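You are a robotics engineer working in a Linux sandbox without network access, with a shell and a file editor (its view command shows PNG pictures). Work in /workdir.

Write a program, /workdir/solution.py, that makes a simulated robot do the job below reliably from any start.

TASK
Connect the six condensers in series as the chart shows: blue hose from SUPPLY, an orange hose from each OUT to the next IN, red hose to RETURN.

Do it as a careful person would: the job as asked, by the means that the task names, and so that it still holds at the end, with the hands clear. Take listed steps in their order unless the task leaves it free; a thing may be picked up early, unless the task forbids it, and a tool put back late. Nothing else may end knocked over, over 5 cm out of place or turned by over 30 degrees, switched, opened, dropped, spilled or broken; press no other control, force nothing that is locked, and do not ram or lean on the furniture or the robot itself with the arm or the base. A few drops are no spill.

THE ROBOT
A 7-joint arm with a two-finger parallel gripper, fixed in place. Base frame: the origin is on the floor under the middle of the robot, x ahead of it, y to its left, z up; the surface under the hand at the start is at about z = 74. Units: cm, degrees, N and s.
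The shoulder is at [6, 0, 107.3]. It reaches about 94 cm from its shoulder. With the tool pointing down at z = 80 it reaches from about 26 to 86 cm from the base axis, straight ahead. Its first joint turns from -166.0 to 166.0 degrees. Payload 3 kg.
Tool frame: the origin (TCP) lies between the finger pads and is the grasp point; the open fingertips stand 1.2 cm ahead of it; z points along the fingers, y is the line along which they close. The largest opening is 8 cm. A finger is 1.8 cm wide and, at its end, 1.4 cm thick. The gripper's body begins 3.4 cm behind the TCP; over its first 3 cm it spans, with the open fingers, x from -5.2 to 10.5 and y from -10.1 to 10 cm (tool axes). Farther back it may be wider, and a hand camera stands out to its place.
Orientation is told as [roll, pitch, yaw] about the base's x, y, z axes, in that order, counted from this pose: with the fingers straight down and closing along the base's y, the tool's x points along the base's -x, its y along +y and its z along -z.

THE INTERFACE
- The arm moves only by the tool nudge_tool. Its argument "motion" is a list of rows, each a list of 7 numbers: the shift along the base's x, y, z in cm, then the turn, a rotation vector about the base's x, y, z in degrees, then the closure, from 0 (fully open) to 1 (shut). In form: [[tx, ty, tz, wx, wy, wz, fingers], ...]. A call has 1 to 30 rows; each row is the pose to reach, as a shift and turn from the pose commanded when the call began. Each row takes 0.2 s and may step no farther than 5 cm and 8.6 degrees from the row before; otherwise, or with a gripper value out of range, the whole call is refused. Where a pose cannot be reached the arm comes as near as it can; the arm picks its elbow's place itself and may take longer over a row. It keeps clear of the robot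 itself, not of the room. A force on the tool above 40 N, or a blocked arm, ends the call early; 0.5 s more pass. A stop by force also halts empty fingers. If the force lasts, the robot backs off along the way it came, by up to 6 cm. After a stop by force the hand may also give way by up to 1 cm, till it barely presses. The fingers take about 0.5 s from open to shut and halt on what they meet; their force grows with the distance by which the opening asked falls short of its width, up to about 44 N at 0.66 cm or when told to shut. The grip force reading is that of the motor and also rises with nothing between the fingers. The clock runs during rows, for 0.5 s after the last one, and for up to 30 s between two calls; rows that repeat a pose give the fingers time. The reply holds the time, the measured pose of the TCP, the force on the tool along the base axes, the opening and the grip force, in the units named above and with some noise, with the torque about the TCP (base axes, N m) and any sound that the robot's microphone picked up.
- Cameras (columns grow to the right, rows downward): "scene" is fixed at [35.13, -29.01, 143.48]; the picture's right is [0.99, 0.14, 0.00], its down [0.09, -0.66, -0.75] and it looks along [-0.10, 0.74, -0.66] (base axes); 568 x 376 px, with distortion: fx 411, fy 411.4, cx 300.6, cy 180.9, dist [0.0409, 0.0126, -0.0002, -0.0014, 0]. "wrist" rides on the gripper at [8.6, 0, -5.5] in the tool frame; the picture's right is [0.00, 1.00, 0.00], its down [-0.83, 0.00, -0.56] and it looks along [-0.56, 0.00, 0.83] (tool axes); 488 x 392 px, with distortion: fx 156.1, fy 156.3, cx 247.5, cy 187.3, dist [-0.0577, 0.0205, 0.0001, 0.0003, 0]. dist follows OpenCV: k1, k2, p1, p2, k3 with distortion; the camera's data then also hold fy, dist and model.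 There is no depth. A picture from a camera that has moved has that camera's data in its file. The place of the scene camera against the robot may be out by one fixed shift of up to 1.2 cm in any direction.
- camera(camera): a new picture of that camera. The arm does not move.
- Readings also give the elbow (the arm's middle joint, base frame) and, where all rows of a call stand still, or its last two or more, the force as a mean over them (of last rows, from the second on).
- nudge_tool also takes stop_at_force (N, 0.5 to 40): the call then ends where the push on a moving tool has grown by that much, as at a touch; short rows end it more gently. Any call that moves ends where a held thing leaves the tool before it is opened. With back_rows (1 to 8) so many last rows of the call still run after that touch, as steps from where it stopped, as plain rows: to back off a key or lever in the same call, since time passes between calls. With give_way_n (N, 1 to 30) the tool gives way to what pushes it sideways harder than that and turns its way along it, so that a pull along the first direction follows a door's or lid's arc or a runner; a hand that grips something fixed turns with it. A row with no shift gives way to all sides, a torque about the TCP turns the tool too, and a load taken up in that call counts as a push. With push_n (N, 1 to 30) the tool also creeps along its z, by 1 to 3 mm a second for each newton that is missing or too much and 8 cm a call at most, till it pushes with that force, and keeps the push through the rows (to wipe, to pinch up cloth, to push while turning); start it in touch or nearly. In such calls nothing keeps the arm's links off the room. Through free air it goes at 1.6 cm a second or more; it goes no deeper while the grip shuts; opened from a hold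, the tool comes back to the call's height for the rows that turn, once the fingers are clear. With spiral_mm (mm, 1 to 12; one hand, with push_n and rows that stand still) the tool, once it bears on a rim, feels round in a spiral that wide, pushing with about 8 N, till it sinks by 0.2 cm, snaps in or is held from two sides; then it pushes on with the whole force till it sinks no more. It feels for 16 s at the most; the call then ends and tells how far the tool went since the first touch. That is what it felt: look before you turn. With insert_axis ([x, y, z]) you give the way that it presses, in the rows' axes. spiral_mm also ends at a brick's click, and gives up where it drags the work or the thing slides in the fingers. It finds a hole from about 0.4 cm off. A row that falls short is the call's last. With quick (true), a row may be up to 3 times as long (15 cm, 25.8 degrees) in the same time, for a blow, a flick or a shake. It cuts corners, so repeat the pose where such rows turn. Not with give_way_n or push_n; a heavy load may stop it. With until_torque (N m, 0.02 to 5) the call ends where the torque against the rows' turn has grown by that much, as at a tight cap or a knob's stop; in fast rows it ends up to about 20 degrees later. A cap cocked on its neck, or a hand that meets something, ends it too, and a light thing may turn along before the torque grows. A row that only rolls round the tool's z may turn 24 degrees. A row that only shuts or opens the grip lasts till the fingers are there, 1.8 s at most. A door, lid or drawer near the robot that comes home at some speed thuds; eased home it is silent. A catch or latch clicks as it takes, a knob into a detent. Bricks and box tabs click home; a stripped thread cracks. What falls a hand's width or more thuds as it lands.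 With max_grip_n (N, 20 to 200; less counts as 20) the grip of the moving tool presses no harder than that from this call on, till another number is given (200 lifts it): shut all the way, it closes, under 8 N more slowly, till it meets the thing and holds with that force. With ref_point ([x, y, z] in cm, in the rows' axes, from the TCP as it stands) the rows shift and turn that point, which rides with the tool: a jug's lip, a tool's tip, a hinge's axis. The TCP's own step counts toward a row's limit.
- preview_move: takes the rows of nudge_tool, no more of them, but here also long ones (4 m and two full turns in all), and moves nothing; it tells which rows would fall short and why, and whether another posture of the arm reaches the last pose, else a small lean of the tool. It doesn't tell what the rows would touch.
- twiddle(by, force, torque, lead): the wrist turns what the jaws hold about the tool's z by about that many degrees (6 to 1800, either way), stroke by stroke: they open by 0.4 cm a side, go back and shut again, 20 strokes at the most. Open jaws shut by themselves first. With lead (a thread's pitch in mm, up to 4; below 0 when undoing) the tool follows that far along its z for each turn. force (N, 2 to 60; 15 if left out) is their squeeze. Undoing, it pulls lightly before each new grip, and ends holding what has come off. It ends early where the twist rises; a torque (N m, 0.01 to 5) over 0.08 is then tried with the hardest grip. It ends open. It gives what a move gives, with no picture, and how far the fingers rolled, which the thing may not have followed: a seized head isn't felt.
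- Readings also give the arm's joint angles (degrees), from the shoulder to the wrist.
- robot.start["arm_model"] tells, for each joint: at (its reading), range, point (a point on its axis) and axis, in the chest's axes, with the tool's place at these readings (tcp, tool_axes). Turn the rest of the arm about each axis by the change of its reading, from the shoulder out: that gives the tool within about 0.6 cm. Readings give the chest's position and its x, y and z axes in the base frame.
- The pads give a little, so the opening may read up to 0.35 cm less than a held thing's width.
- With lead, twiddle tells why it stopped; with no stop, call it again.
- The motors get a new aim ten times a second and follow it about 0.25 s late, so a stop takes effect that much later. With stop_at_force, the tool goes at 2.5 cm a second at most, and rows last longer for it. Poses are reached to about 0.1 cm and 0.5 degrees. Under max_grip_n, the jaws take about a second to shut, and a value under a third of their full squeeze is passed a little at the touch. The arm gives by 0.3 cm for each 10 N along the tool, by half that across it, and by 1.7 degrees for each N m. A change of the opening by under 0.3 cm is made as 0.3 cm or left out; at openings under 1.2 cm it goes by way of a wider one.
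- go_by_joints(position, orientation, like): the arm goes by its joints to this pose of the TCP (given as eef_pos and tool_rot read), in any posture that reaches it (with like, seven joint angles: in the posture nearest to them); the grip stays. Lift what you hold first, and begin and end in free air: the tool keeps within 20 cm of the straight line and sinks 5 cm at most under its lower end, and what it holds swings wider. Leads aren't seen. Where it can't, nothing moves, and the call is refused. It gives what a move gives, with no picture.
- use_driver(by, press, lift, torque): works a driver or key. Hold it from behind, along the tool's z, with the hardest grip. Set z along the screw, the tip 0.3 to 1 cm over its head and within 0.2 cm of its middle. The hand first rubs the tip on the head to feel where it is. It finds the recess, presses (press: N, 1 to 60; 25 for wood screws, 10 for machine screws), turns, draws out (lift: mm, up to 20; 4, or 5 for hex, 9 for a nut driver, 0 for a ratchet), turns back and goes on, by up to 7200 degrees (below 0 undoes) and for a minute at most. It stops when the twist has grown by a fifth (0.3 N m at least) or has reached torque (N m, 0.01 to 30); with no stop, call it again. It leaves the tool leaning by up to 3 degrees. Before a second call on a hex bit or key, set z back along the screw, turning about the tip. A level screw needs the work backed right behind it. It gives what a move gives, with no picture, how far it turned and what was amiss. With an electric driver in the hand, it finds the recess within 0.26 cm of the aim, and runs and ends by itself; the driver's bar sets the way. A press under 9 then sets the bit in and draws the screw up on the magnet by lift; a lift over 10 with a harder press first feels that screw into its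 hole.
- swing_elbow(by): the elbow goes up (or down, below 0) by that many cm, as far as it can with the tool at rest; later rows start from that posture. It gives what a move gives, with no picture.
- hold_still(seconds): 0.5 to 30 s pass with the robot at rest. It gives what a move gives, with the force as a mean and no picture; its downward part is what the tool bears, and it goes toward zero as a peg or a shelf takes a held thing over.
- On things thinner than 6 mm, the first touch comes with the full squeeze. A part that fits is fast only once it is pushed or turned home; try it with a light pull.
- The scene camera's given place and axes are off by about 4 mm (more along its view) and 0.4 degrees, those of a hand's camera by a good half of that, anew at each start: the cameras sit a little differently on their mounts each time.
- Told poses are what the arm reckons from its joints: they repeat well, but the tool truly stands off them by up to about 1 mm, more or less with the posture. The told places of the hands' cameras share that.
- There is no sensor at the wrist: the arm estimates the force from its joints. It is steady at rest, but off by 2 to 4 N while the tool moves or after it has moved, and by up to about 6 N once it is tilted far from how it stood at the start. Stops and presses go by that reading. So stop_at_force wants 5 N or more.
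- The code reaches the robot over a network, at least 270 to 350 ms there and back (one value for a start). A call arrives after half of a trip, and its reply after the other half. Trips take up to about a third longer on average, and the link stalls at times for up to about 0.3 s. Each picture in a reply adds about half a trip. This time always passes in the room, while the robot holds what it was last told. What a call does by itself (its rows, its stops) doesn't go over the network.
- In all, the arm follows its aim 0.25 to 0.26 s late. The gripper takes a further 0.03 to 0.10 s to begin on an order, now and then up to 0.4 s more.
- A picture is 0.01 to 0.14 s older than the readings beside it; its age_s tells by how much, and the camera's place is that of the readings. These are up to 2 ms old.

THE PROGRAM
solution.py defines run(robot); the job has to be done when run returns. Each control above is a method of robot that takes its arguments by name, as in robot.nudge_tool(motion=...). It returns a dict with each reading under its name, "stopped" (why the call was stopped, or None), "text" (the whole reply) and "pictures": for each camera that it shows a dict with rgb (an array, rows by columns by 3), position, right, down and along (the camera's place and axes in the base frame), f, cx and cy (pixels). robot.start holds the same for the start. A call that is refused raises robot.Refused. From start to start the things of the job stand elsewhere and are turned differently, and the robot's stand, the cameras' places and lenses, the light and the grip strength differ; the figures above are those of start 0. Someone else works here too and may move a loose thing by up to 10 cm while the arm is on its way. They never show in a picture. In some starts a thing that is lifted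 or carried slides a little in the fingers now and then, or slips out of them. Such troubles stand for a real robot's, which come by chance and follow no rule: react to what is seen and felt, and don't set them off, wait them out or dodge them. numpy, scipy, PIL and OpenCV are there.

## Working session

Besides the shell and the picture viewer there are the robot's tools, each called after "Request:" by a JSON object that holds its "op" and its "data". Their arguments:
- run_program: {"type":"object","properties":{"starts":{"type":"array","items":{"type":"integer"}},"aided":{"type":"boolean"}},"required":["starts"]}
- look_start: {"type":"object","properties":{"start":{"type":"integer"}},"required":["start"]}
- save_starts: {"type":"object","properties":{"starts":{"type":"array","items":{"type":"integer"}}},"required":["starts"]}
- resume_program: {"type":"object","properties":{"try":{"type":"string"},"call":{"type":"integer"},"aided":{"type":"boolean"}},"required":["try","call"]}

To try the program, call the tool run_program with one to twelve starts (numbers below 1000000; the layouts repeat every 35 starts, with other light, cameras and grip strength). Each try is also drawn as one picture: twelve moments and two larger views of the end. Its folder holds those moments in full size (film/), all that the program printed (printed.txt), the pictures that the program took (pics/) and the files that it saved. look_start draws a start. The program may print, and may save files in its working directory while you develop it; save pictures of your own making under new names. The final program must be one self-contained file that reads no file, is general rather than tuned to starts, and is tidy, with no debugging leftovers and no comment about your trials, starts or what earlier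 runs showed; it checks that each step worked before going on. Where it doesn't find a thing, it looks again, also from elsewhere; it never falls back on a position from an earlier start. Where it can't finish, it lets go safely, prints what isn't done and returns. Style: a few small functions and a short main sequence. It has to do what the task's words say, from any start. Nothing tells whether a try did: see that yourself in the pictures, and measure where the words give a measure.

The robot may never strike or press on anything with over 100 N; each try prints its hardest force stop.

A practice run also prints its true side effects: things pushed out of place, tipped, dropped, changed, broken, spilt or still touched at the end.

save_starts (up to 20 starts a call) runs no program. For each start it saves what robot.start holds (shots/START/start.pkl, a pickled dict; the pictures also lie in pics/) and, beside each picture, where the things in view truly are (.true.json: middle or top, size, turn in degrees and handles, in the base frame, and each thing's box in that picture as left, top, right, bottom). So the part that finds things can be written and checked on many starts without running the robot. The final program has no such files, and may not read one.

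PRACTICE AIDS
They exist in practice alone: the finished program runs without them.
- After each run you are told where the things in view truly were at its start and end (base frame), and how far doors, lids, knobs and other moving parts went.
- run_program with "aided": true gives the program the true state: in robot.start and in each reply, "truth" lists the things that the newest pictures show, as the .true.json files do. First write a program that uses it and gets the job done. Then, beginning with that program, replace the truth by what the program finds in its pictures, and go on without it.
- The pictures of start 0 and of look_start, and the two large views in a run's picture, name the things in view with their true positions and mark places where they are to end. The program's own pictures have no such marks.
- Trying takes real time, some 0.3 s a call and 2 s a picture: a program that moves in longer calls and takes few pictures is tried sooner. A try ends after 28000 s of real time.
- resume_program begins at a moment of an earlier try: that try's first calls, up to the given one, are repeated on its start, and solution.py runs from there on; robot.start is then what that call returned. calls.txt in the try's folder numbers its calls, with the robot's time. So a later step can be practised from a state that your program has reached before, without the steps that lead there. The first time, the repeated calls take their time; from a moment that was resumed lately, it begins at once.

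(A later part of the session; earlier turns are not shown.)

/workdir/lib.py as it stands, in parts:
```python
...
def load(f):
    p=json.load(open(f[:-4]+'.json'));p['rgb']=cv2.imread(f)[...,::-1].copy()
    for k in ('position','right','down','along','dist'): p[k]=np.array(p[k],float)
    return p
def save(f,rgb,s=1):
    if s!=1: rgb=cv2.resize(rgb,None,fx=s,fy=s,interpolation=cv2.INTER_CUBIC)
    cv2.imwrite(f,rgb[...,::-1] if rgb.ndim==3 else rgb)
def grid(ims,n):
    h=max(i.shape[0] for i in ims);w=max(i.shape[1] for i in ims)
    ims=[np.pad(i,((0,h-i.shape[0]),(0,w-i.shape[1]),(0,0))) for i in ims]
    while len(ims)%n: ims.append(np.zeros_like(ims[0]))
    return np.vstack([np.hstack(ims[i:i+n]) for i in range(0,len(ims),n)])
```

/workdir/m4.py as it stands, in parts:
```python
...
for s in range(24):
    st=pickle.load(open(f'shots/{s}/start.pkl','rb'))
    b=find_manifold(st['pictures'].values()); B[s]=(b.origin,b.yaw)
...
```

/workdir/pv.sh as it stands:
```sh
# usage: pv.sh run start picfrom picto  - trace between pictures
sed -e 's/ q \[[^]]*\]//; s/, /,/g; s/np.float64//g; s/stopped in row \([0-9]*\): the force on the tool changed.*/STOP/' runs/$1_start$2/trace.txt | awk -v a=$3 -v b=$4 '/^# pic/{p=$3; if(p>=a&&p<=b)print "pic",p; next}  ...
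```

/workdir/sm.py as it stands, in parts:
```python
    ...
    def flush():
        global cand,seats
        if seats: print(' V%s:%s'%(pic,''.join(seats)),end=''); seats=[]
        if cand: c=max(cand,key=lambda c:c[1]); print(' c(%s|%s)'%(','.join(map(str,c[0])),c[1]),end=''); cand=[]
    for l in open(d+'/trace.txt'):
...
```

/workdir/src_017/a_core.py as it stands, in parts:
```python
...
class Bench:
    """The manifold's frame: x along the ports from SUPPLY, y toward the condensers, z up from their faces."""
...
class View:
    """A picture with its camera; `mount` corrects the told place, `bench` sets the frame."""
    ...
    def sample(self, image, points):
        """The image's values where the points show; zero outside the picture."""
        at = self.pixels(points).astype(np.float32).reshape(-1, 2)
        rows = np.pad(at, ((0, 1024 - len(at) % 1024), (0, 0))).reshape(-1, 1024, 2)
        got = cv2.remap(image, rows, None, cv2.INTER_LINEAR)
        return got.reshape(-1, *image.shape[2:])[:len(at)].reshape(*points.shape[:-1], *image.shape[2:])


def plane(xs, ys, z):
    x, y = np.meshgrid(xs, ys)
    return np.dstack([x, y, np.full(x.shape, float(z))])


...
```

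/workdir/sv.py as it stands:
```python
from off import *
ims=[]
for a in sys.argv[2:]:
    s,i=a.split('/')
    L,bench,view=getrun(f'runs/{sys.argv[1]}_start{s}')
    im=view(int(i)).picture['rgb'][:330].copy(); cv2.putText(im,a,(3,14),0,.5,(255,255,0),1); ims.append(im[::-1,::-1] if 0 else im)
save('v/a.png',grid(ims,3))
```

View /workdir/runs/017_start3/film.png

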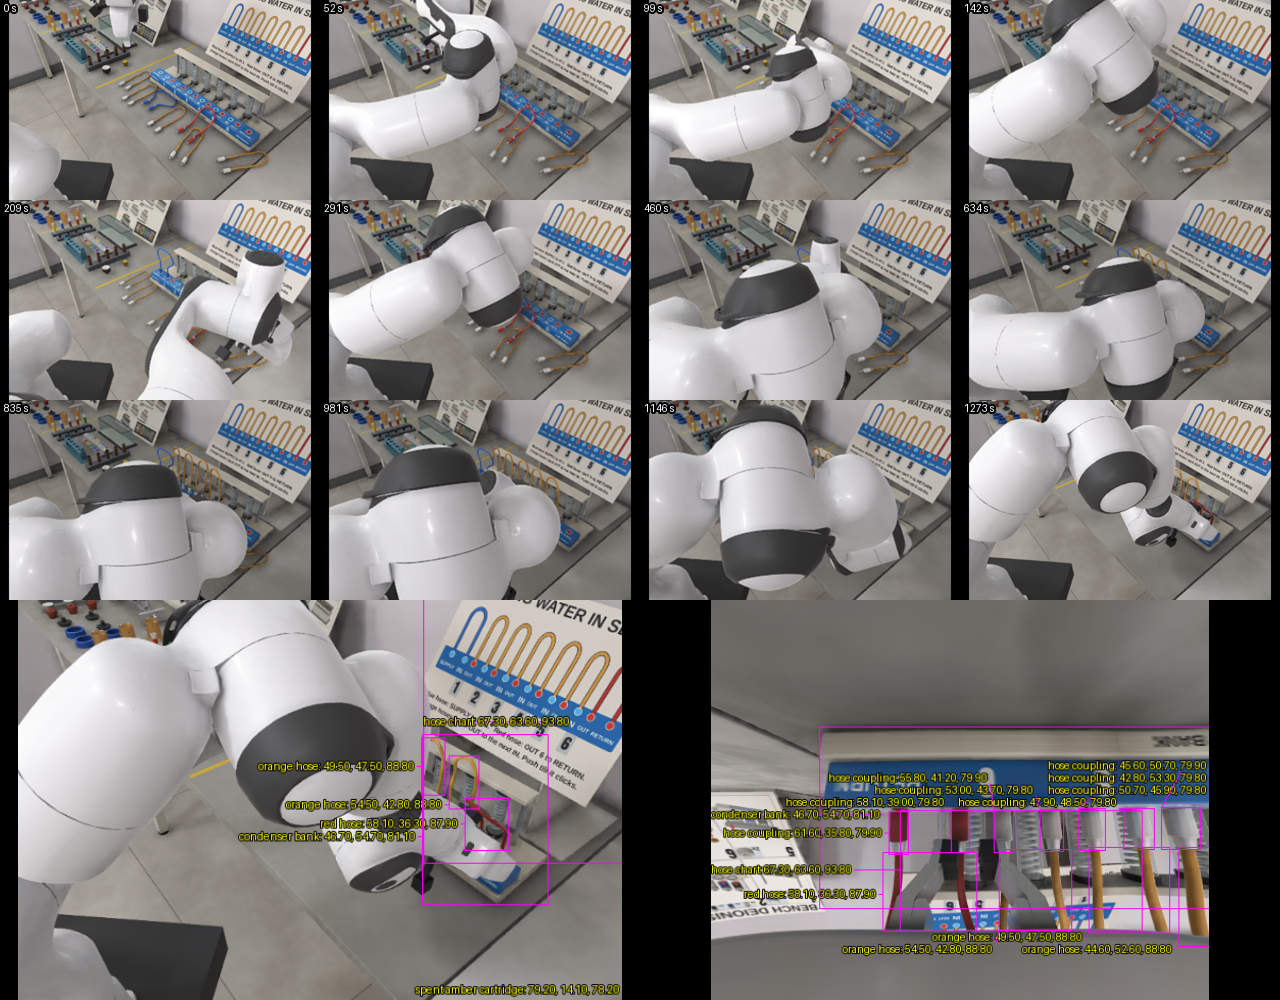

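```bash
cd /workdir && grep -h "# seat" runs/017_start3/trace.txt runs/017_start1/trace.txt; python - <<'E'
s=open('sm.py').read()
s=s.replace("""        if cand: c=max(cand,key=lambda c:c[1]); print(' c(%s|%s)'%(','.join(map(str,c[0])),c[1]),end=''); cand=[]""",
"""        cand=[c for c in cand if c[2]>-.7 or c[0][1]>-3.5 and -.5<c[0][2]<4.5]
        if cand: c=max(cand,key=lambda c:c[1]+.03*max(c[2],-3)+.1*(c[0][2]>-.5)); print(' c(%s|%s,%s)'%(','.join(map(str,c[0])),c[1],c[2]),end=''); cand=[]""")
s=s.replace("""(\\[.*?\\]) (\\[.*?\\]) (\\S+)',l); cand.append((eval(m[1]),float(m[3])))""","""(\\[.*?\\]) (\\[.*?\\]) (\\S+) (\\S+)',l); cand.append((eval(m[1]),float(m[3]),float(m[4])))""")
open('sm.py','w').write(s)
E
python sm.py 017 0 1 5 8 9 13 21 | cut -c1-260
```

```text
# seat 13 [-0.02, -0.05, -0.09] False 0.85
# seat 12 [-0.05, -0.11, -0.09] True 0.85
# seat 11 [-0.08, -0.07, 0.01] False 0.65
# seat 10 [-0.04, -0.07, -0.01] False 0.67
# seat 9 [-0.08, -0.07, 0.01] False 0.68
# seat 8 [-0.05, -0.07, -0.0] False 0.68
# seat 7 [-0.08, -0.04, 0.03] False 0.68
# seat 6 [-0.05, -0.08, -0.04] False 0.67
# seat 5 [-0.06, -0.07, -0.01] False 0.65
# seat 4 [-0.07, -0.04, 0.02] False 0.65
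# seat 3 [-0.06, -0.07, 0.02] False 0.61
# seat 2 [-0.06, -0.06, 0.01] False 0.65
# seat 1 [-0.07, -0.05, -0.07] False 0.77
# seat 0 [-0.04, -0.04, -0.05] False 0.76
# seat 8 [-0.01, -0.27, 0.4] True 0.3
# seat 7 [-0.03, 0.0, 0.08] False 0.61
# seat 6 [-0.04, 0.05, 0.09] False 0.68
# seat 5 [-0.07, 0.01, 0.04] False 0.65
# seat 4 [-0.04, 0.02, 0.1] False 0.64
# seat 3 [-0.02, -0.05, 0.03] False 0.65
# seat 2 [-0.02, -0.02, 0.04] False 0.63
# seat 1 [-0.02, 0.01, 0.04] False 0.77
# seat 0 [-0.02, 0.01, -0.0] False 0.77
== 0
 L0@120 D12 g19(0.77)H.S c(5.7,-1.1,1.9|0.81,-0.13) g27(0.86)H.S
 L2@547 D34 g41(0.87)H.S c(5.6,-1.1,2.0|0.7,-1.71) g49(0.57)H.S
 L4@957 D56 D62 D68 g75(0.85)H. g86(0.86)H.... g97(0.87)H!blk.S c(-1.0,-0.1,3.1|0.59,-0.46) g107(0.53) R c(4.3,-1.8,1.0|0.62,-0.1) g118(0.74)H R c(1.2,-5.9,-2.9|0.78,-0.11) g131(0.74)H.S
 L6@2401 D138 D144 g151(0.86)H END@2701
== 1
 L0@122 D12 g19(0.77)H.S c(4.2,-0.1,2.0|0.81,-0.16) g27(0.86)H.S
 L2@535 g35(0.86)H.S c(4.9,-0.3,2.0|0.7,-0.71) g43(0.61)H.S
 L4@799 D50 g57(0.85)H.S c(5.6,-0.1,2.0|0.69,-0.9) g65(0.67)H.S
 L6@1116 D72 g79(0.86)H.S c(5.6,-0.8,2.0|0.63,-0.77) g87(0.68)H.S
 L8@1422 D94 D100 g107(0.62)H.S R R c(-0.8,-2.9,2.6|0.59,-0.74) g125(0.44)!POP!thud V135:.######## lost[8] D141 D147 D153 g160(0.86)H.S c(5.4,-1.2,4.4|0.59,-2.36) g168(0.57) RH!POP.S END@2702
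== 5
 L0@121 D12 g19(0.77)H.S c(5.7,-0.9,2.0|0.77,-0.51) g27(0.85)H.S
 L2@546 g35(0.87)H.S c(5.8,-0.6,2.1|0.74,-0.89) g43(0.64)H.S
 L4@846 g51(0.87)H.S c(5.6,-0.6,2.0|0.74,-0.77) g59(0.61)H.S
 L6@1104 D66 g73(0.85)H.S c(2.0,-0.8,1.6|0.69,-0.26) g81(0.82)H.S
 L8@1450 D88 g95(0.86)H.S c(5.5,-1.5,2.0|0.68,-0.22) g103(0.67)H.S
 L10@1898 D110 g117(0.86)H.S RH!POP.............S END@2711
== 8
 L0@120 g13(0.76)H.S c(5.8,-0.1,2.0|0.77,-1.02) g21(0.85)H.S
 L2@412 g29(0.85)H..S c(2.7,1.0,2.0|0.63,-4.12) g39(0.67)H...S
 L4@839 D46 g53(0.85)H..S c(5.3,-2.5,2.0|0.65,-2.95) g61(0.59)H. c(4.8,-0.6,2.0|0.65,-0.7) g70(0.68)H...S
 L6@1474 D79 D85 g92(0.86)H.S c(4.0,-0.5,2.1|0.68,-0.21) g100(0.65)H.S
 L8@1943 D107 D113 g120(0.85)HH. g132(0.86)HH. END@2710
== 9
 L0@138 g13(0.77)H.S c(5.7,-0.6,2.0|0.75,-0.66) g21(0.83)H.S
 L2@402 D28 D34 g41(0.86)H.S R R R R RH!POP!slip g76(0.85)H.S c(4.5,-0.5,2.0|0.66,-1.92) g84(0.72)H.S
 L4@1426 g92(0.85)H.S c(6.8,-0.5,1.9|0.7,-0.72) g100(0.6)H.S
 L6@1763 D107 D113 g120(0.86)H.S c(6.1,-0.2,2.0|0.66,-2.26) g128(0.63)H.S
 L8@2147 D135 D141 D147 D153 D159 D165 END@2704
== 13
 L0@121 D12 g19(0.8)H.S c(5.0,-0.7,2.0|0.82,-0.19) g27(0.87)H.S
 L2@507 g35(0.86)H.S c(4.8,-2.0,2.0|0.71,-0.42) g43(0.71)H.S
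 L4@798 g51(0.87)H.S c(5.6,-0.5,2.0|0.73,-0.78) g59(0.66)H.S
 L6@1062 D66 D72 g79(0.86)H.S c(6.1,-0.6,2.0|0.69,-0.68) g87(0.68)H.S
 L8@1468 D94 g101(0.87)H.S RH!POP.S R R R R R R R R R R R END@2742
== 21
 L0@116 D12 g19(0.75)H...S c(4.0,-3.4,1.2|0.76,-0.54) g27(0.82)H. RH!POP.S RH!POP.S c(0.3,-4.5,-3.0|0.8,-0.12) g48(0.82)H........S
 L2@1214 g58(0.86)H.S c(5.2,-0.8,2.0|0.59,-0.94) g66(0.52)H.S
 L4@1496 D73 g80(0.85)H.S c(5.6,-0.3,2.0|0.68,-0.99) g88(0.54)H.S
 L6@1920 D95 g102(0.85)H.S c(5.3,-1.0,2.0|0.65,-0.79) g110(0.62)H.S
 L8@2219 D117 D123 D129 D135 D141 D147 END@2700
```

```bash
cd /workdir && python sv.py 017 12/37 12/39 12/41 12/42 12/43 12/44 2/19 2/22 2/24 2/25 2/26 2/23
```

```text
(no output)
```

View /workdir/v/a.png

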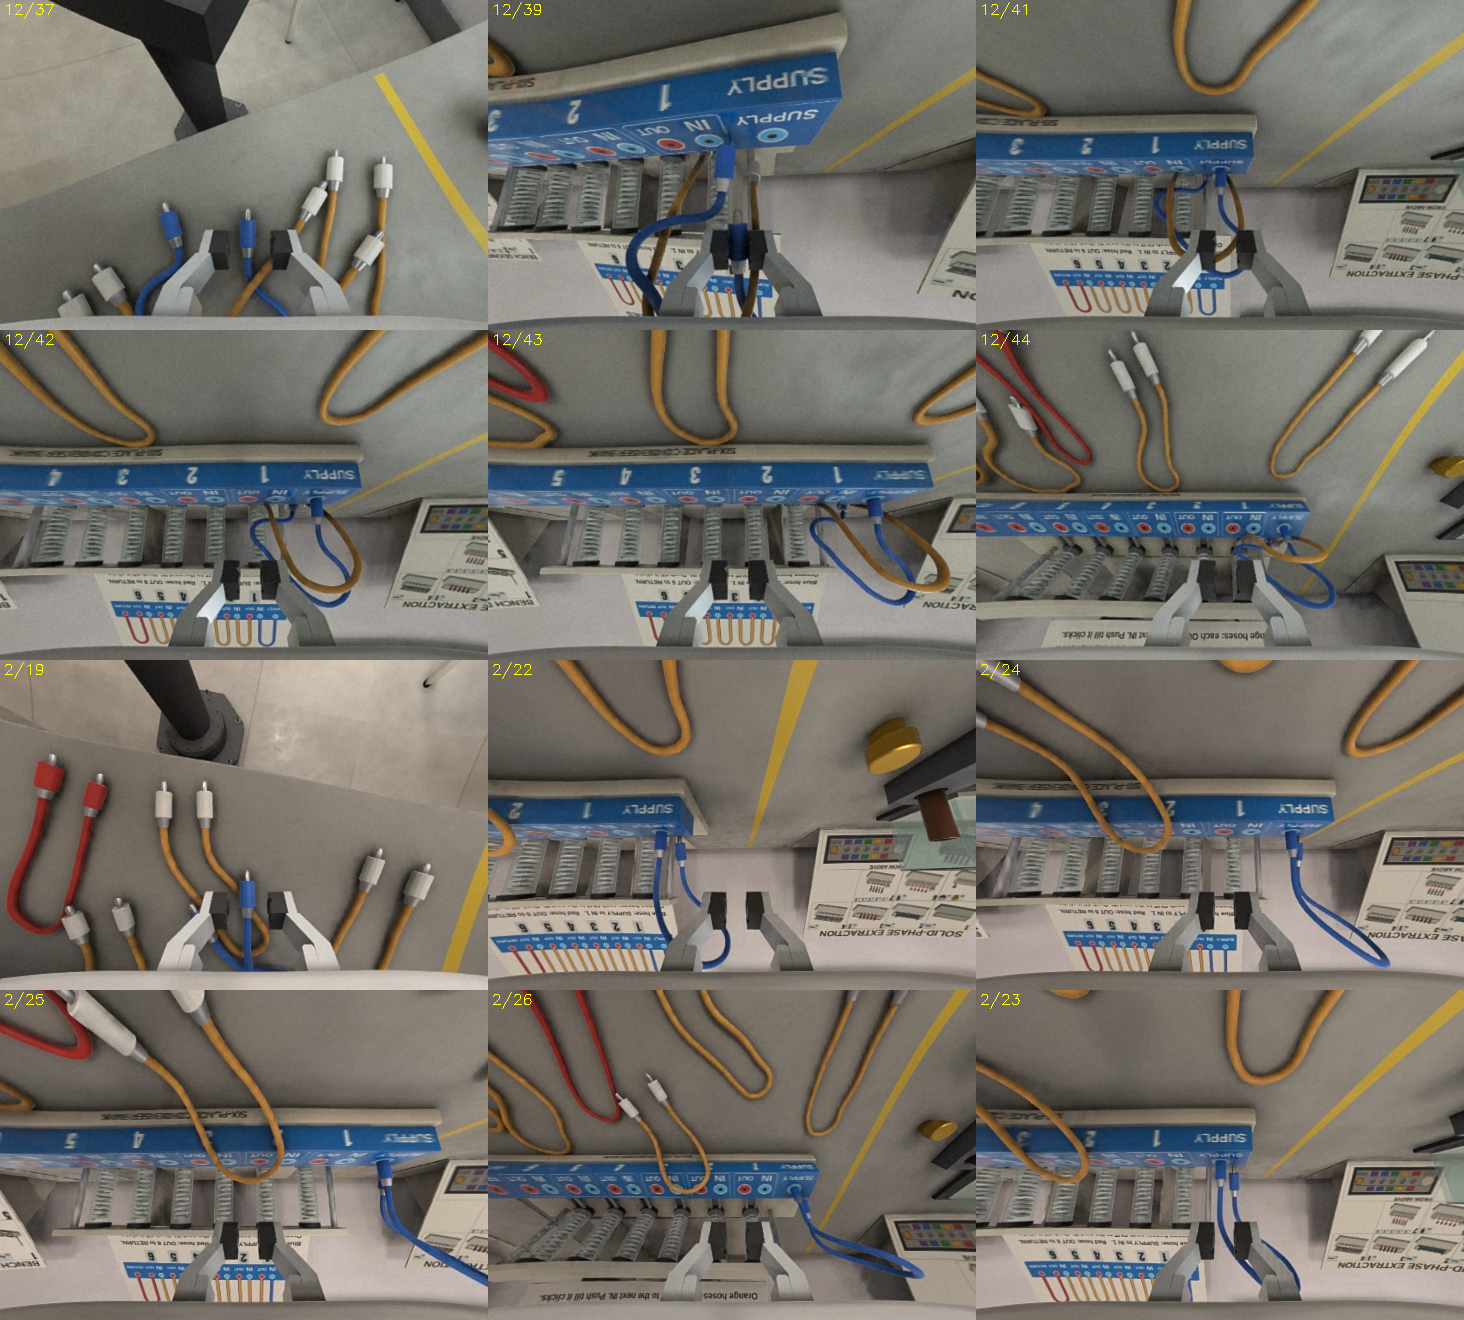

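```bash
cd /workdir && python sv.py 017 13/101 13/103 13/106 13/108 13/112 13/114 9/41 9/43 9/46 9/48 9/71 9/76 && cp v/a.png v/b.png && python sv.py 017 1/107 1/109 1/112 1/114 1/160 1/165 5/117 5/119 5/122 5/124 5/126 5/128
```

```text
(no output)
```

View /workdir/v/b.png

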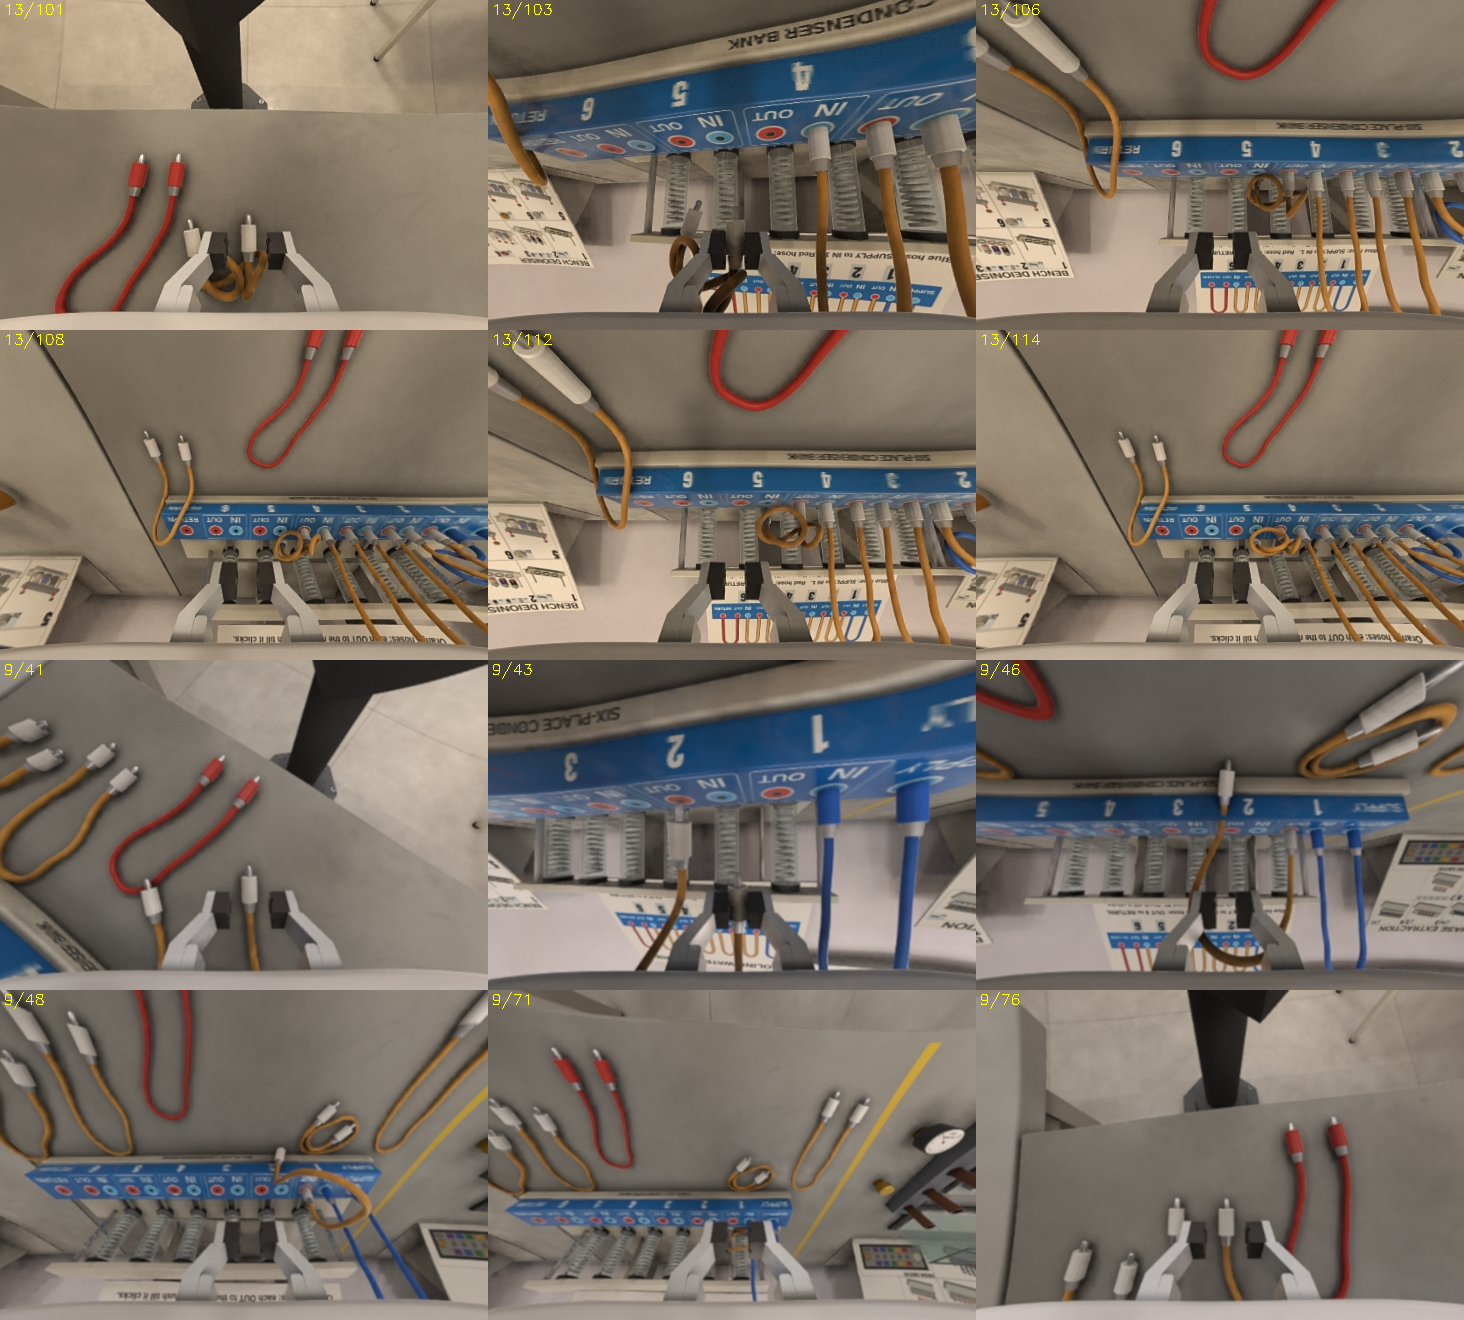

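View /workdir/v/a.png

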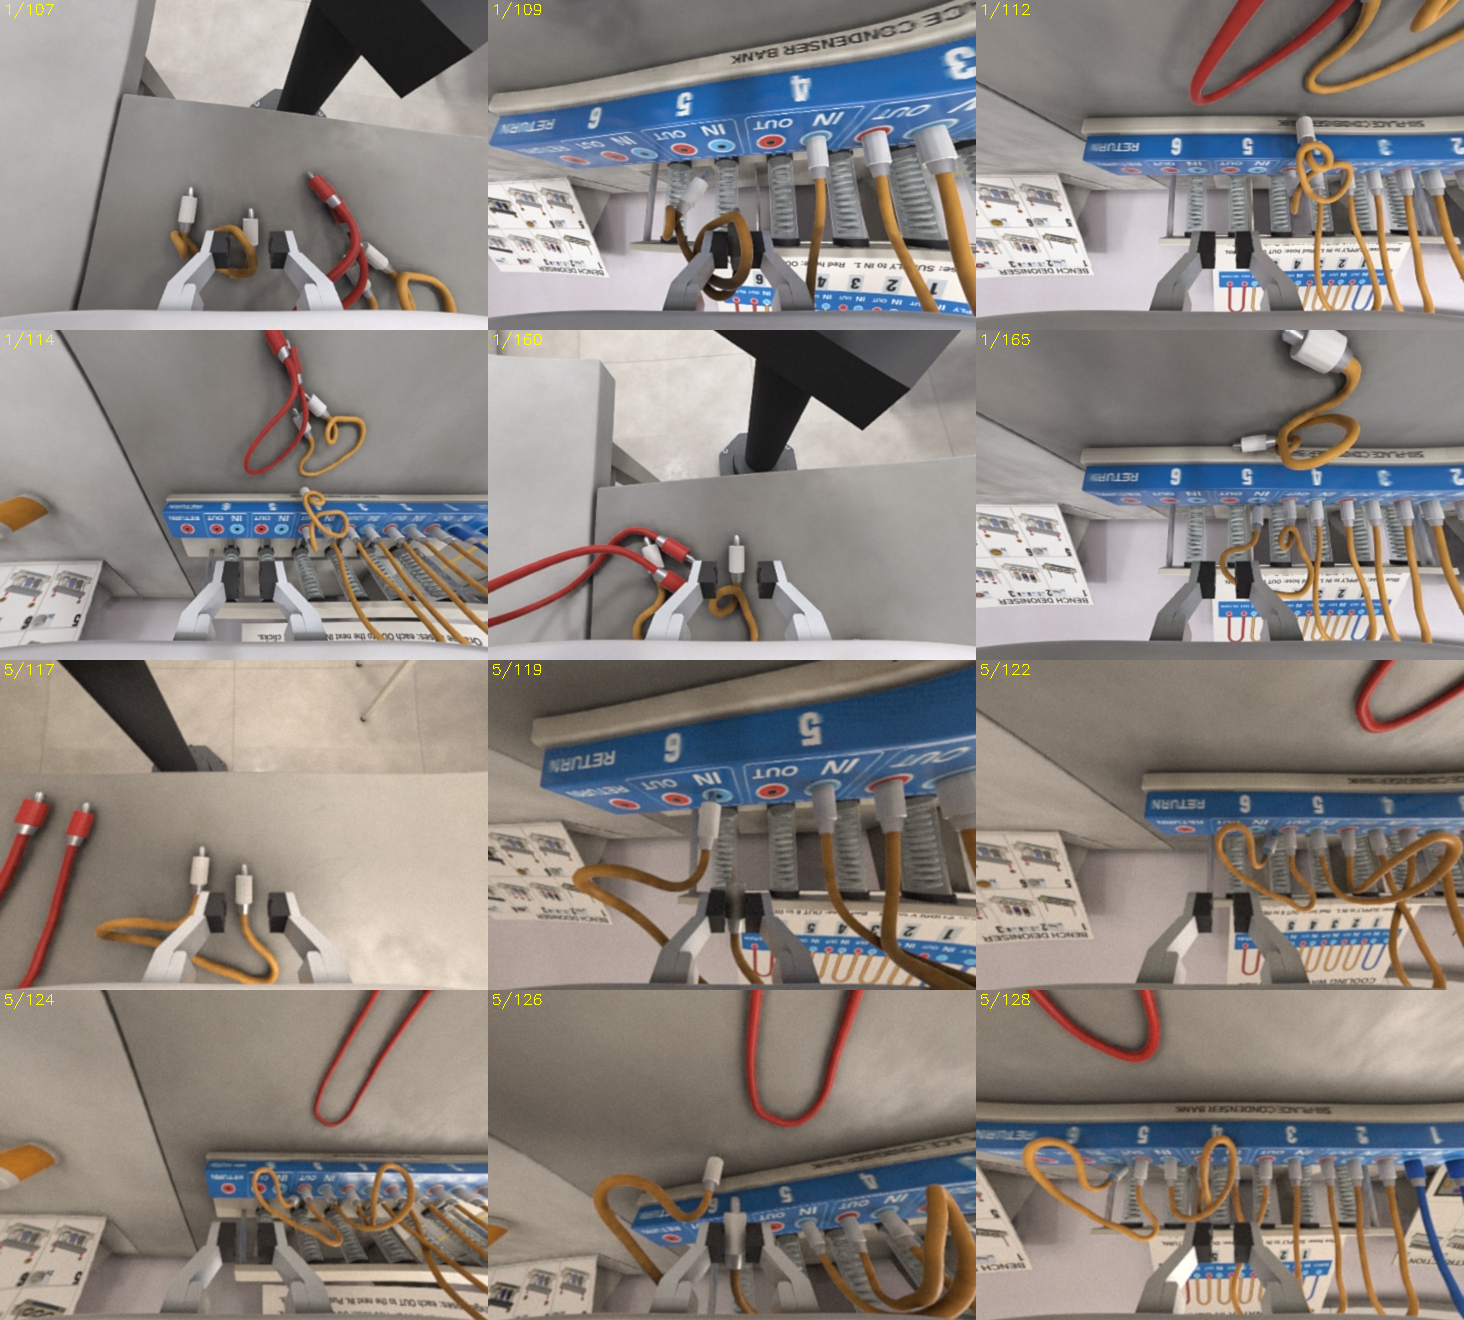

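```bash
cd /workdir && ls shots | tr '\n' ' '; cat > ov.py <<'E'
from off import *
B=pickle.load(open('benches.pkl','rb')); print(type(B), list(B)[:3] if isinstance(B,dict) else B[:1])
E
python ov.py; cat lib.py
```

```text
0 1 10 11 12 13 14 15 16 17 18 19 2 20 21 22 23 3 4 5 6 7 8 9 <class 'dict'> [0, 1, 2]
import numpy as np, cv2, json, pickle, glob, os
def Kof(p): return np.array([[p['f'],0,p['cx']],[0,p['fy'],p['cy']],[0,0,1.]])
def Rof(p): return np.array([p['right'],p['down'],p['along']],float)
def rays(p,uv):
    uv=np.asarray(uv,float).reshape(-1,1,2)
    n=cv2.undistortPointsIter(uv,Kof(p),np.array(p['dist'],float),None,None,(3,50,1e-9)).reshape(-1,2)
    d=np.c_[n,np.ones(len(n))]@Rof(p)
    return d/np.linalg.norm(d,axis=1)[:,None]
def proj(p,X):
    X=np.asarray(X,float); c=(X-np.array(p['position']))@Rof(p).T
    x=c[...,0]/c[...,2]; y=c[...,1]/c[...,2]; k1,k2,p1,p2,k3=p['dist']
    r=x*x+y*y; g=1+k1*r+k2*r*r+k3*r**3
    return np.stack([p['f']*(x*g+2*p1*x*y+p2*(r+2*x*x))+p['cx'],p['fy']*(y*g+p1*(r+2*y*y)+2*p2*x*y)+p['cy']],-1)
def tri(obs):
    A=np.zeros((3,3));b=np.zeros(3)
    for p,uv in obs:
        d=rays(p,uv)[0];M=np.eye(3)-np.outer(d,d);A+=M;b+=M@np.array(p['position'])
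    X=np.linalg.solve(A,b)
    return X,[float(np.linalg.norm(proj(p,X)-uv).round(2)) for p,uv in obs]
def onz(p,uv,z):
    d=rays(p,uv);o=np.array(p['position']);return o+d*((z-o[2])/d[:,2])[:,None]
def load(f):
    p=json.load(open(f[:-4]+'.json'));p['rgb']=cv2.imread(f)[...,::-1].copy()
    for k in ('position','right','down','along','dist'): p[k]=np.array(p[k],float)
    return p
def save(f,rgb,s=1):
    if s!=1: rgb=cv2.resize(rgb,None,fx=s,fy=s,interpolation=cv2.INTER_CUBIC)
    cv2.imwrite(f,rgb[...,::-1] if rgb.ndim==3 else rgb)
def grid(ims,n):
    h=max(i.shape[0] for i in ims);w=max(i.shape[1] for i in ims)
    ims=[np.pad(i,((0,h-i.shape[0]),(0,w-i.shape[1]),(0,0))) for i in ims]
    while len(ims)%n: ims.append(np.zeros_like(ims[0]))
    return np.vstack([np.hstack(ims[i:i+n]) for i in range(0,len(ims),n)])
```

```bash
cd /workdir && cat > ov.py <<'E'
from off import *
B=pickle.load(open('benches.pkl','rb'))
ims=[]
for s in range(24):
    st=pickle.load(open(f'shots/{s}/start.pkl','rb'))
    b=B[s]
    b=b if isinstance(b,Bench) else Bench(*b[:2])
    v=View(st['pictures']['scene'],b)
    P=plane(np.arange(-14,66,0.165),np.arange(5,-28,-0.165),-4.3)
    im=v.sample(st['pictures']['scene']['rgb'].astype(np.float32),P).clip(0,255).astype(np.uint8).copy()
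    cv2.putText(im,str(s),(3,14),0,.5,(255,255,0),1); ims.append(im)
save('v/a.png',grid(ims,3))
E
python ov.py
```

```text
(no output)
```

View /workdir/v/a.png

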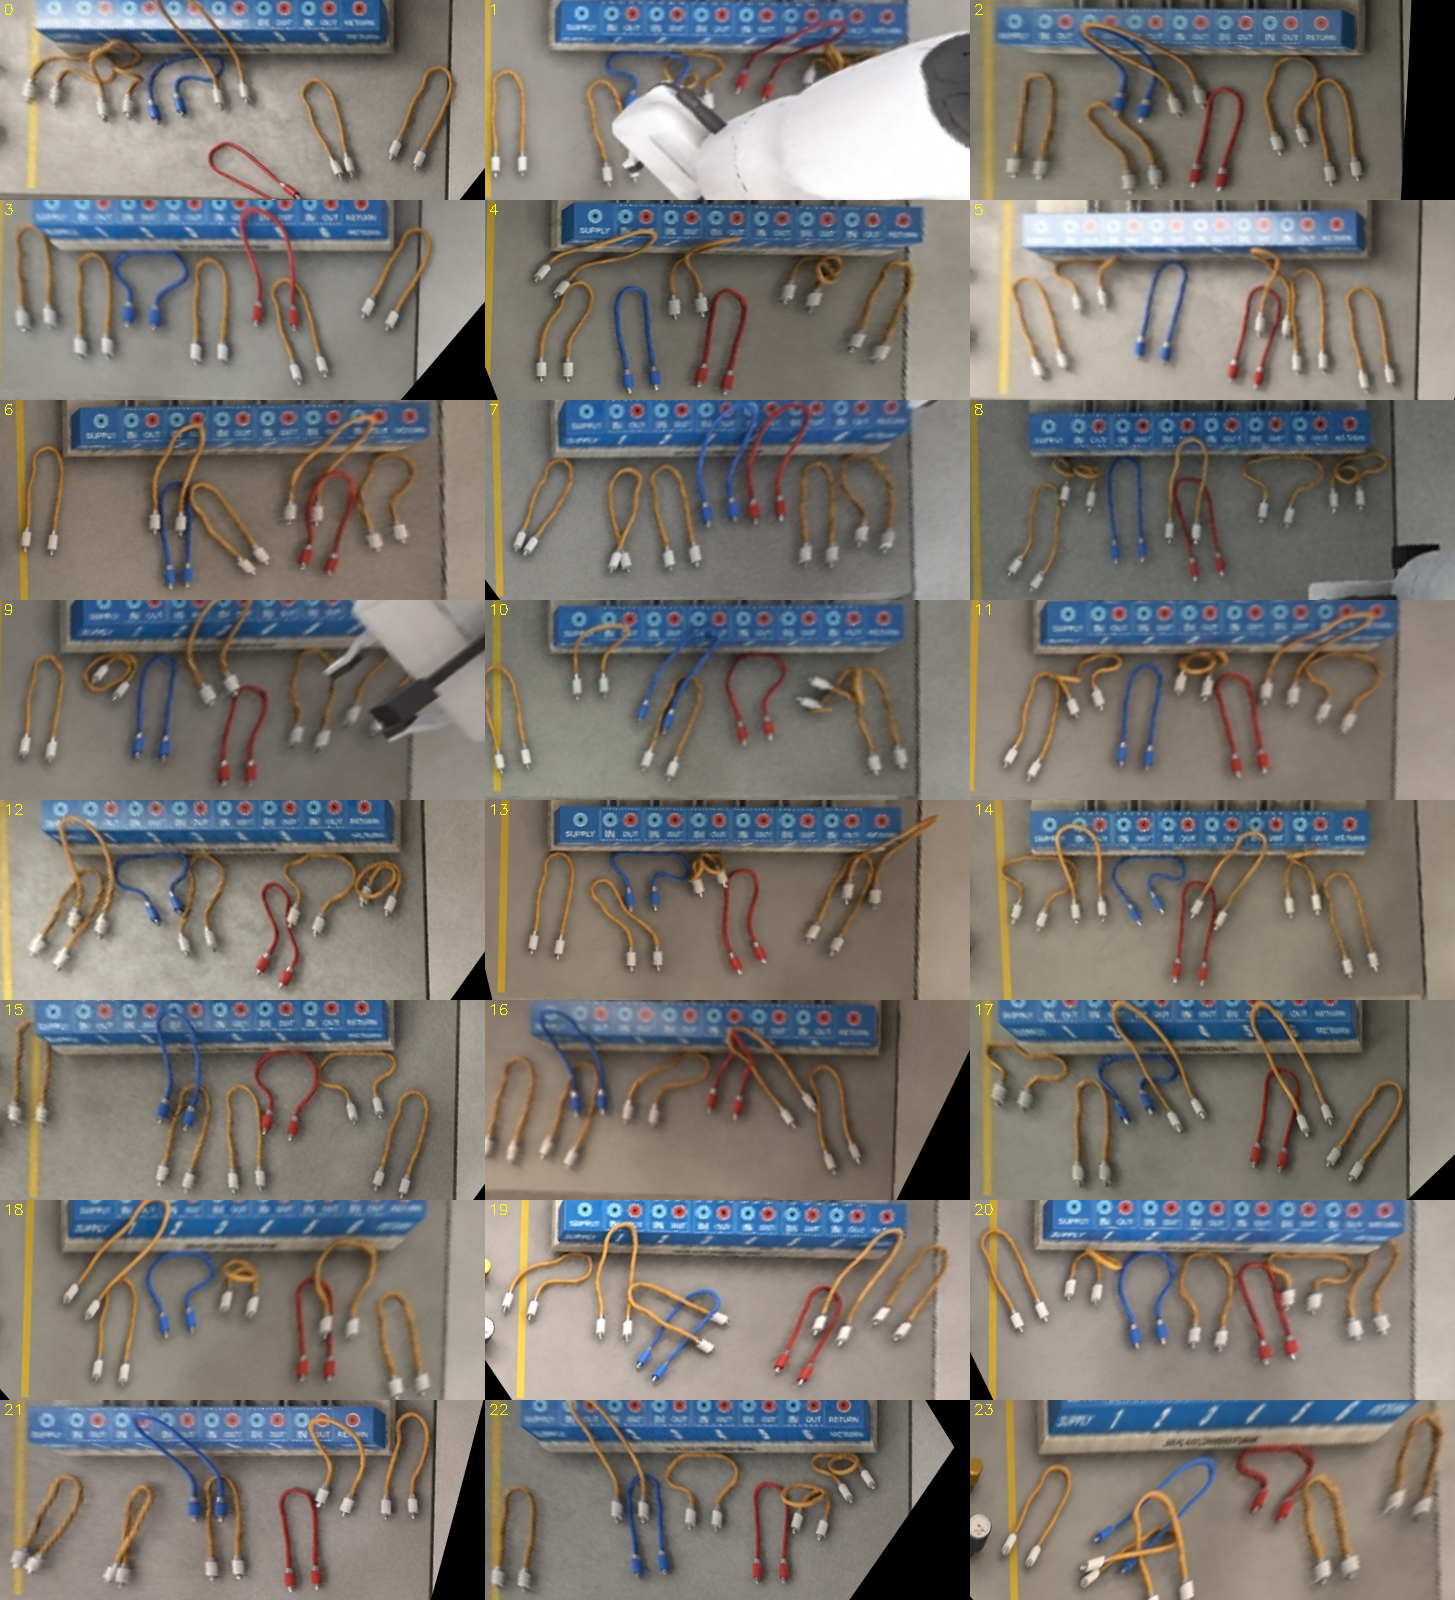

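```bash
cd /workdir && SKIP='^# pair' sh pv.sh 017 13 101 115 | cut -c1-130 | head -90
```

```text
pic 101
# close [21.11,-16.39,-3.96] [-0.01,-1.0,-0.1] -> [21.12,-16.33,-3.93] [0.0,-0.99,-0.17] [21.11,-16.35,-3.74] 0.87
t 858.0 [21.13,-16.14,-1.14] e 0.04 0.4 F [-2,0,-1] g 2.58  
t 859.5 [21.09,-15.9,-2.37] e 0.06 0.1 F [-2,-1,0] g 2.58  
t 862.6 [21.1,-15.77,-3.37] e 0.07 0.2 F [-2,-1,3] g 2.58  
t 864.0 [21.08,-15.73,-3.34] e 0.05 0.0 F [-2,-1,4] g 1.18  
# held [0.14,-0.0,0.83] [0.69,-0.0,0.72]
pic 102
# in hand [0.14,-0.0,0.83] [0.69,-0.0,0.72] -> [0.3,-0.09,1.08] 46.43 1.03
t 866.6 [21.15,-15.8,4.59] e 0.11 0.1 F [0,0,0] g 1.18  
t 871.7 [31.35,-4.07,10.87] e 0.16 0.2 F [3,0,-1] g 1.18  
t 873.6 [31.24,-0.82,8.05] e 0.07 0.3 F [3,0,-1] g 1.18  
pic 103
# in hand [0.3,-0.09,1.08] [0.72,-0.0,0.69] -> [0.22,-0.1,0.96] 46.13 1.1
# ports [8,9,10,12] [0.0,-0.03,0.02] 0.1
t 876.3 [31.2,-0.87,3.88] e 0.02 0.4 F [4,-1,0] g 1.18  
t 878.1 [28.68,-0.54,3.89] e 0.06 0.0 F [4,0,-2] g 1.18  
t 879.7 [28.74,-0.64,3.31] e 0.09 0.5 F [4,0,-1] g 1.18  
t 882.8 [28.69,-0.65,2.49] e 0.29 0.2 F [3,1,6] g 1.18  
# poke [0.0,0.0,0.0] [-0.01,-0.07,-0.37]
t 885.3 [28.67,-0.6,1.91] e 0.13 0.3 F [2,1,9] g 1.18 snap 
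# push 1.3 0.95
t 886.5 [28.67,-0.6,1.91] e 0.20 0.1 F [3,2,5] g 1.18  
t 888.8 [28.66,-0.58,1.89] e 0.03 0.2 F [3,1,-2] g 1.89  
t 890.3 [29.19,-0.69,2.15] e 0.15 0.1 F [3,1,-2] g 2.88  
t 891.8 [29.19,-0.69,2.1] e 0.05 0.1 F [3,1,-2] g 2.88  
t 893.8 [28.2,-6.59,2.98] e 0.07 0.1 F [3,0,0] g 2.88  
t 895.3 [19.8,-7.38,7.56] e 0.13 0.3 F [2,2,-1] g 1.29  
t 896.6 [19.81,-7.57,7.5] e 0.07 0.2 F [3,2,-1] g 1.29  
pic 104
t 898.9 [28.13,-7.48,7.47] e 0.04 0.6 F [2,1,-1] g 1.29  
pic 105
t 901.2 [36.45,-7.53,7.53] e 0.04 0.4 F [2,0,-1] g 1.29  
pic 106
t 903.6 [44.82,-7.52,7.45] e 0.06 0.3 F [2,1,0] g 1.29  
pic 107
t 906.4 [37.79,-7.96,13.05] e 0.06 0.3 F [1,0,-1] g 1.29  
pic 108
# found 0 [21.5,-1.1,9.5] [0.0,0.4,0.9] 0.56
# found 0 [20.3,0.6,8.0] [-0.6,0.2,0.8] 0.56
# found 0 [24.2,-3.7,5.5] [0.4,0.1,-0.9] 0.55
# found 0 [32.7,0.6,5.9] [0.7,0.1,0.7] 0.52
# found 0 [31.3,2.5,6.1] [-0.2,0.3,0.9] 0.57
# found 0 [25.6,-1.4,9.5] [-0.1,-0.6,0.8] 0.52
# found 0 [27.2,-3.1,2.0] [-0.7,-0.1,-0.7] 0.5
# found 0 [27.7,0.2,8.2] [0.8,-0.1,0.6] 0.55
# found 0 [29.3,-3.3,6.1] [0.2,-0.5,0.8] 0.54
# found 0 [28.4,-1.8,1.9] [-0.3,0.3,-0.9] 0.52
# found 0 [30.7,-2.1,6.4] [0.4,-0.7,0.6] 0.56
# found 0 [34.7,2.6,0.7] [0.7,-0.1,-0.7] 0.49
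# found 0 [24.6,-0.5,4.8] [-0.4,-0.4,-0.8] 0.51
# found 0 [28.9,-1.5,5.8] [0.3,0.0,1.0] 0.53
# found 0 [22.8,1.0,4.5] [0.4,0.3,-0.9] 0.53
# found 0 [22.5,1.3,9.0] [0.5,0.2,0.9] 0.5
# found 0 [29.0,-0.2,1.0] [-0.1,-0.0,-1.0] 0.61
# found 0 [30.0,3.3,6.1] [-0.2,0.3,0.9] 0.53
# found 0 [20.0,0.9,8.4] [-0.6,0.2,0.7] 0.54
# found 0 [24.4,-4.4,8.8] [-0.1,-0.4,0.9] 0.59
# found 0 [28.0,-1.0,5.7] [-0.4,-0.4,0.8] 0.51
# found 0 [20.6,-1.0,2.4] [-0.5,-0.4,-0.8] 0.51
# found 0 [22.0,-0.2,1.0] [0.0,-0.1,-1.0] 0.64
# found 0 [23.0,0.5,3.5] [0.4,0.1,-0.9] 0.5
# found 0 [26.6,-2.4,7.9] [0.3,-0.9,0.2] 0.53
# found 0 [24.0,0.8,8.4] [1.0,0.1,0.3] 0.53
# found 0 [21.9,-0.1,1.0] [-0.0,-0.0,-1.0] 0.65
# found 0 [25.2,-1.6,5.1] [-0.1,-0.9,-0.5] 0.48
# found 0 [22.3,1.5,8.9] [0.4,0.3,0.9] 0.5
# found 0 [27.1,-0.7,3.9] [0.6,-0.5,-0.7] 0.49
# REPLUG 8 0 -15
# grasp 0.43 [29.31,-0.18,1.75] [-0.18,0.67,-0.72] [-0.26,0.97,0.0] 2.4 False
t 916.4 [31.06,-6.95,1.65] e 0.12 0.2 F [3,1,0] g 2.39  
t 918.1 [30.09,-3.08,1.81] e 0.06 0.3 F [4,0,0] g 2.39  
t 919.7 [29.82,-1.91,1.81] e 0.07 0.4 F [4,0,-1] g 2.39  
t 921.2 [29.52,-0.77,1.71] e 0.07 0.1 F [3,-1,-1] g 2.39  
t 922.7 [29.28,-0.24,1.78] e 0.07 0.0 F [3,0,-1] g 2.39  
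t 924.3 [29.01,-0.31,1.85] e 0.29 0.6 F [-1,-1,1] g 1.19  
# held [0.29,0.0,0.76] [0.7,-0.0,0.72]
t 927.1 [29.3,-0.18,3.34] e 0.34 0.4 F [3,2,-1] g 1.19 pop 
t 928.7 [29.28,-0.23,8.26] e 0.10 0.1 F [1,1,-1] g 1.19  
t 930.8 [33.79,-2.47,7.82] e 0.07 0.0 F [4,0,0] g 1.19  
pic 109
# in hand [0.29,0.0,0.76] [0.7,-0.0,0.72] -> [0.24,-0.09,0.78] 44.09 1.1
# ports [8,9,10,12] [-0.0,-0.01,-0.01] 0.04
t 933.4 [33.7,-2.63,3.77] e 0.04 0.2 F [3,-1,0] g 1.19  
t 935.7 [28.66,-0.37,3.69] e 0.07 0.0 F [4,1,-1] g 1.19  
t 937.2 [28.8,-0.35,3.26] e 0.11 0.3 F [4,1,-1] g 1.19  
t 940.1 [28.71,-0.38,2.49] e 0.34 0.2 F [4,-1,7] g 1.18  
# poke [0.0,0.0,0.0] [0.01,0.02,-0.25]
t 942.7 [28.72,-0.37,2.24] e 0.45 0.2 F [4,-2,17] g 1.18  
# push 1.3 0.5
```

```bash
cd /workdir && SKIP='^# pair' sh pv.sh 017 9 47 49 | cut -c1-130 | head -40
```

```text
pic 47
t 389.7 [16.71,-8.02,13.04] e 0.10 0.4 F [1,2,-2] g 1.25  
pic 48
# found 0 [2.6,-7.6,-4.1] [-0.7,-0.7,-0.0] 0.9
# found 0 [6.0,-10.5,-4.2] [-0.6,-0.8,-0.0] 0.92
# found 0 [2.6,-7.7,-4.1] [-0.7,-0.8,0.0] 0.9
# found 0 [1.8,-4.2,-3.4] [-0.9,0.2,0.3] 0.55
# found 0 [5.1,-7.7,-4.3] [-1.0,-0.2,0.1] 0.53
# found 0 [2.4,-4.5,-2.7] [-0.6,-0.1,0.8] 0.54
# found 0 [5.6,-8.5,-3.2] [-0.6,-0.5,0.6] 0.53
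# found 0 [3.3,-10.0,-2.2] [-0.8,-0.5,-0.2] 0.61
# found 0 [2.6,-5.1,-2.8] [-0.9,0.1,0.4] 0.55
# found 0 [10.4,-5.0,-2.9] [0.7,0.5,0.5] 0.53
# found 0 [2.8,-5.9,-2.2] [-0.9,0.2,0.2] 0.55
# found 0 [3.2,-5.3,-2.6] [-0.9,0.0,0.4] 0.54
# found 0 [5.6,-7.1,-4.7] [-0.8,-0.6,-0.0] 0.53
# found 0 [4.5,-9.4,-2.9] [-0.3,-0.9,0.0] 0.55
# found 0 [2.6,-7.7,-4.1] [-0.7,-0.7,0.0] 0.9
# found 0 [3.0,-6.1,-2.1] [-0.9,0.1,0.3] 0.52
# found 0 [1.7,-4.4,-3.3] [-0.9,0.2,0.4] 0.54
# found 0 [14.0,-9.2,7.4] [0.2,-0.9,0.4] 0.54
# found 0 [4.2,-5.5,-2.4] [-0.9,-0.1,0.5] 0.51
# found 0 [8.1,-1.9,6.2] [0.0,-0.7,0.7] 0.52
# found 0 [8.3,-7.6,-1.0] [0.6,-0.3,0.7] 0.53
# found 0 [2.1,-9.0,-2.8] [0.6,-0.5,0.6] 0.54
# found 0 [2.6,-7.7,-4.0] [-0.7,-0.7,0.0] 0.89
# found 0 [2.7,-8.8,-3.8] [-0.9,0.0,0.3] 0.57
# found 0 [8.7,-6.2,-1.7] [0.8,0.0,0.5] 0.51
# found 0 [5.6,-4.5,-2.7] [0.8,0.2,0.5] 0.53
# found 0 [6.6,-6.5,-1.5] [0.3,-0.5,0.8] 0.48
# found 0 [6.0,-10.7,-3.9] [-0.5,-0.8,0.2] 0.84
# found 0 [5.4,-4.9,-2.4] [0.7,-0.1,0.7] 0.51
# found 0 [2.8,-5.8,-2.3] [-0.9,-0.0,0.4] 0.55
# candidate [-1.9,-10.5,-4.1] [-0.6,-0.8,0.0] 0.92 -4.97
# candidate [-5.3,-7.7,-4.1] [-0.6,-0.8,0.0] 0.9 -5.41
# REPLUG 2 0 -15
# grasp 0.43 [8.31,-0.18,1.75] [-0.18,0.67,-0.72] [-0.26,0.97,0.0] 2.4 False
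t 400.6 [10.12,-6.98,1.74] e 0.04 0.4 F [1,-1,0] g 2.34  
t 402.3 [9.11,-3.07,1.73] e 0.03 0.5 F [0,-2,-3] g 2.34  
t 404.0 [8.69,-1.93,1.91] e 0.19 0.4 F [0,-1,1] g 2.34  
```

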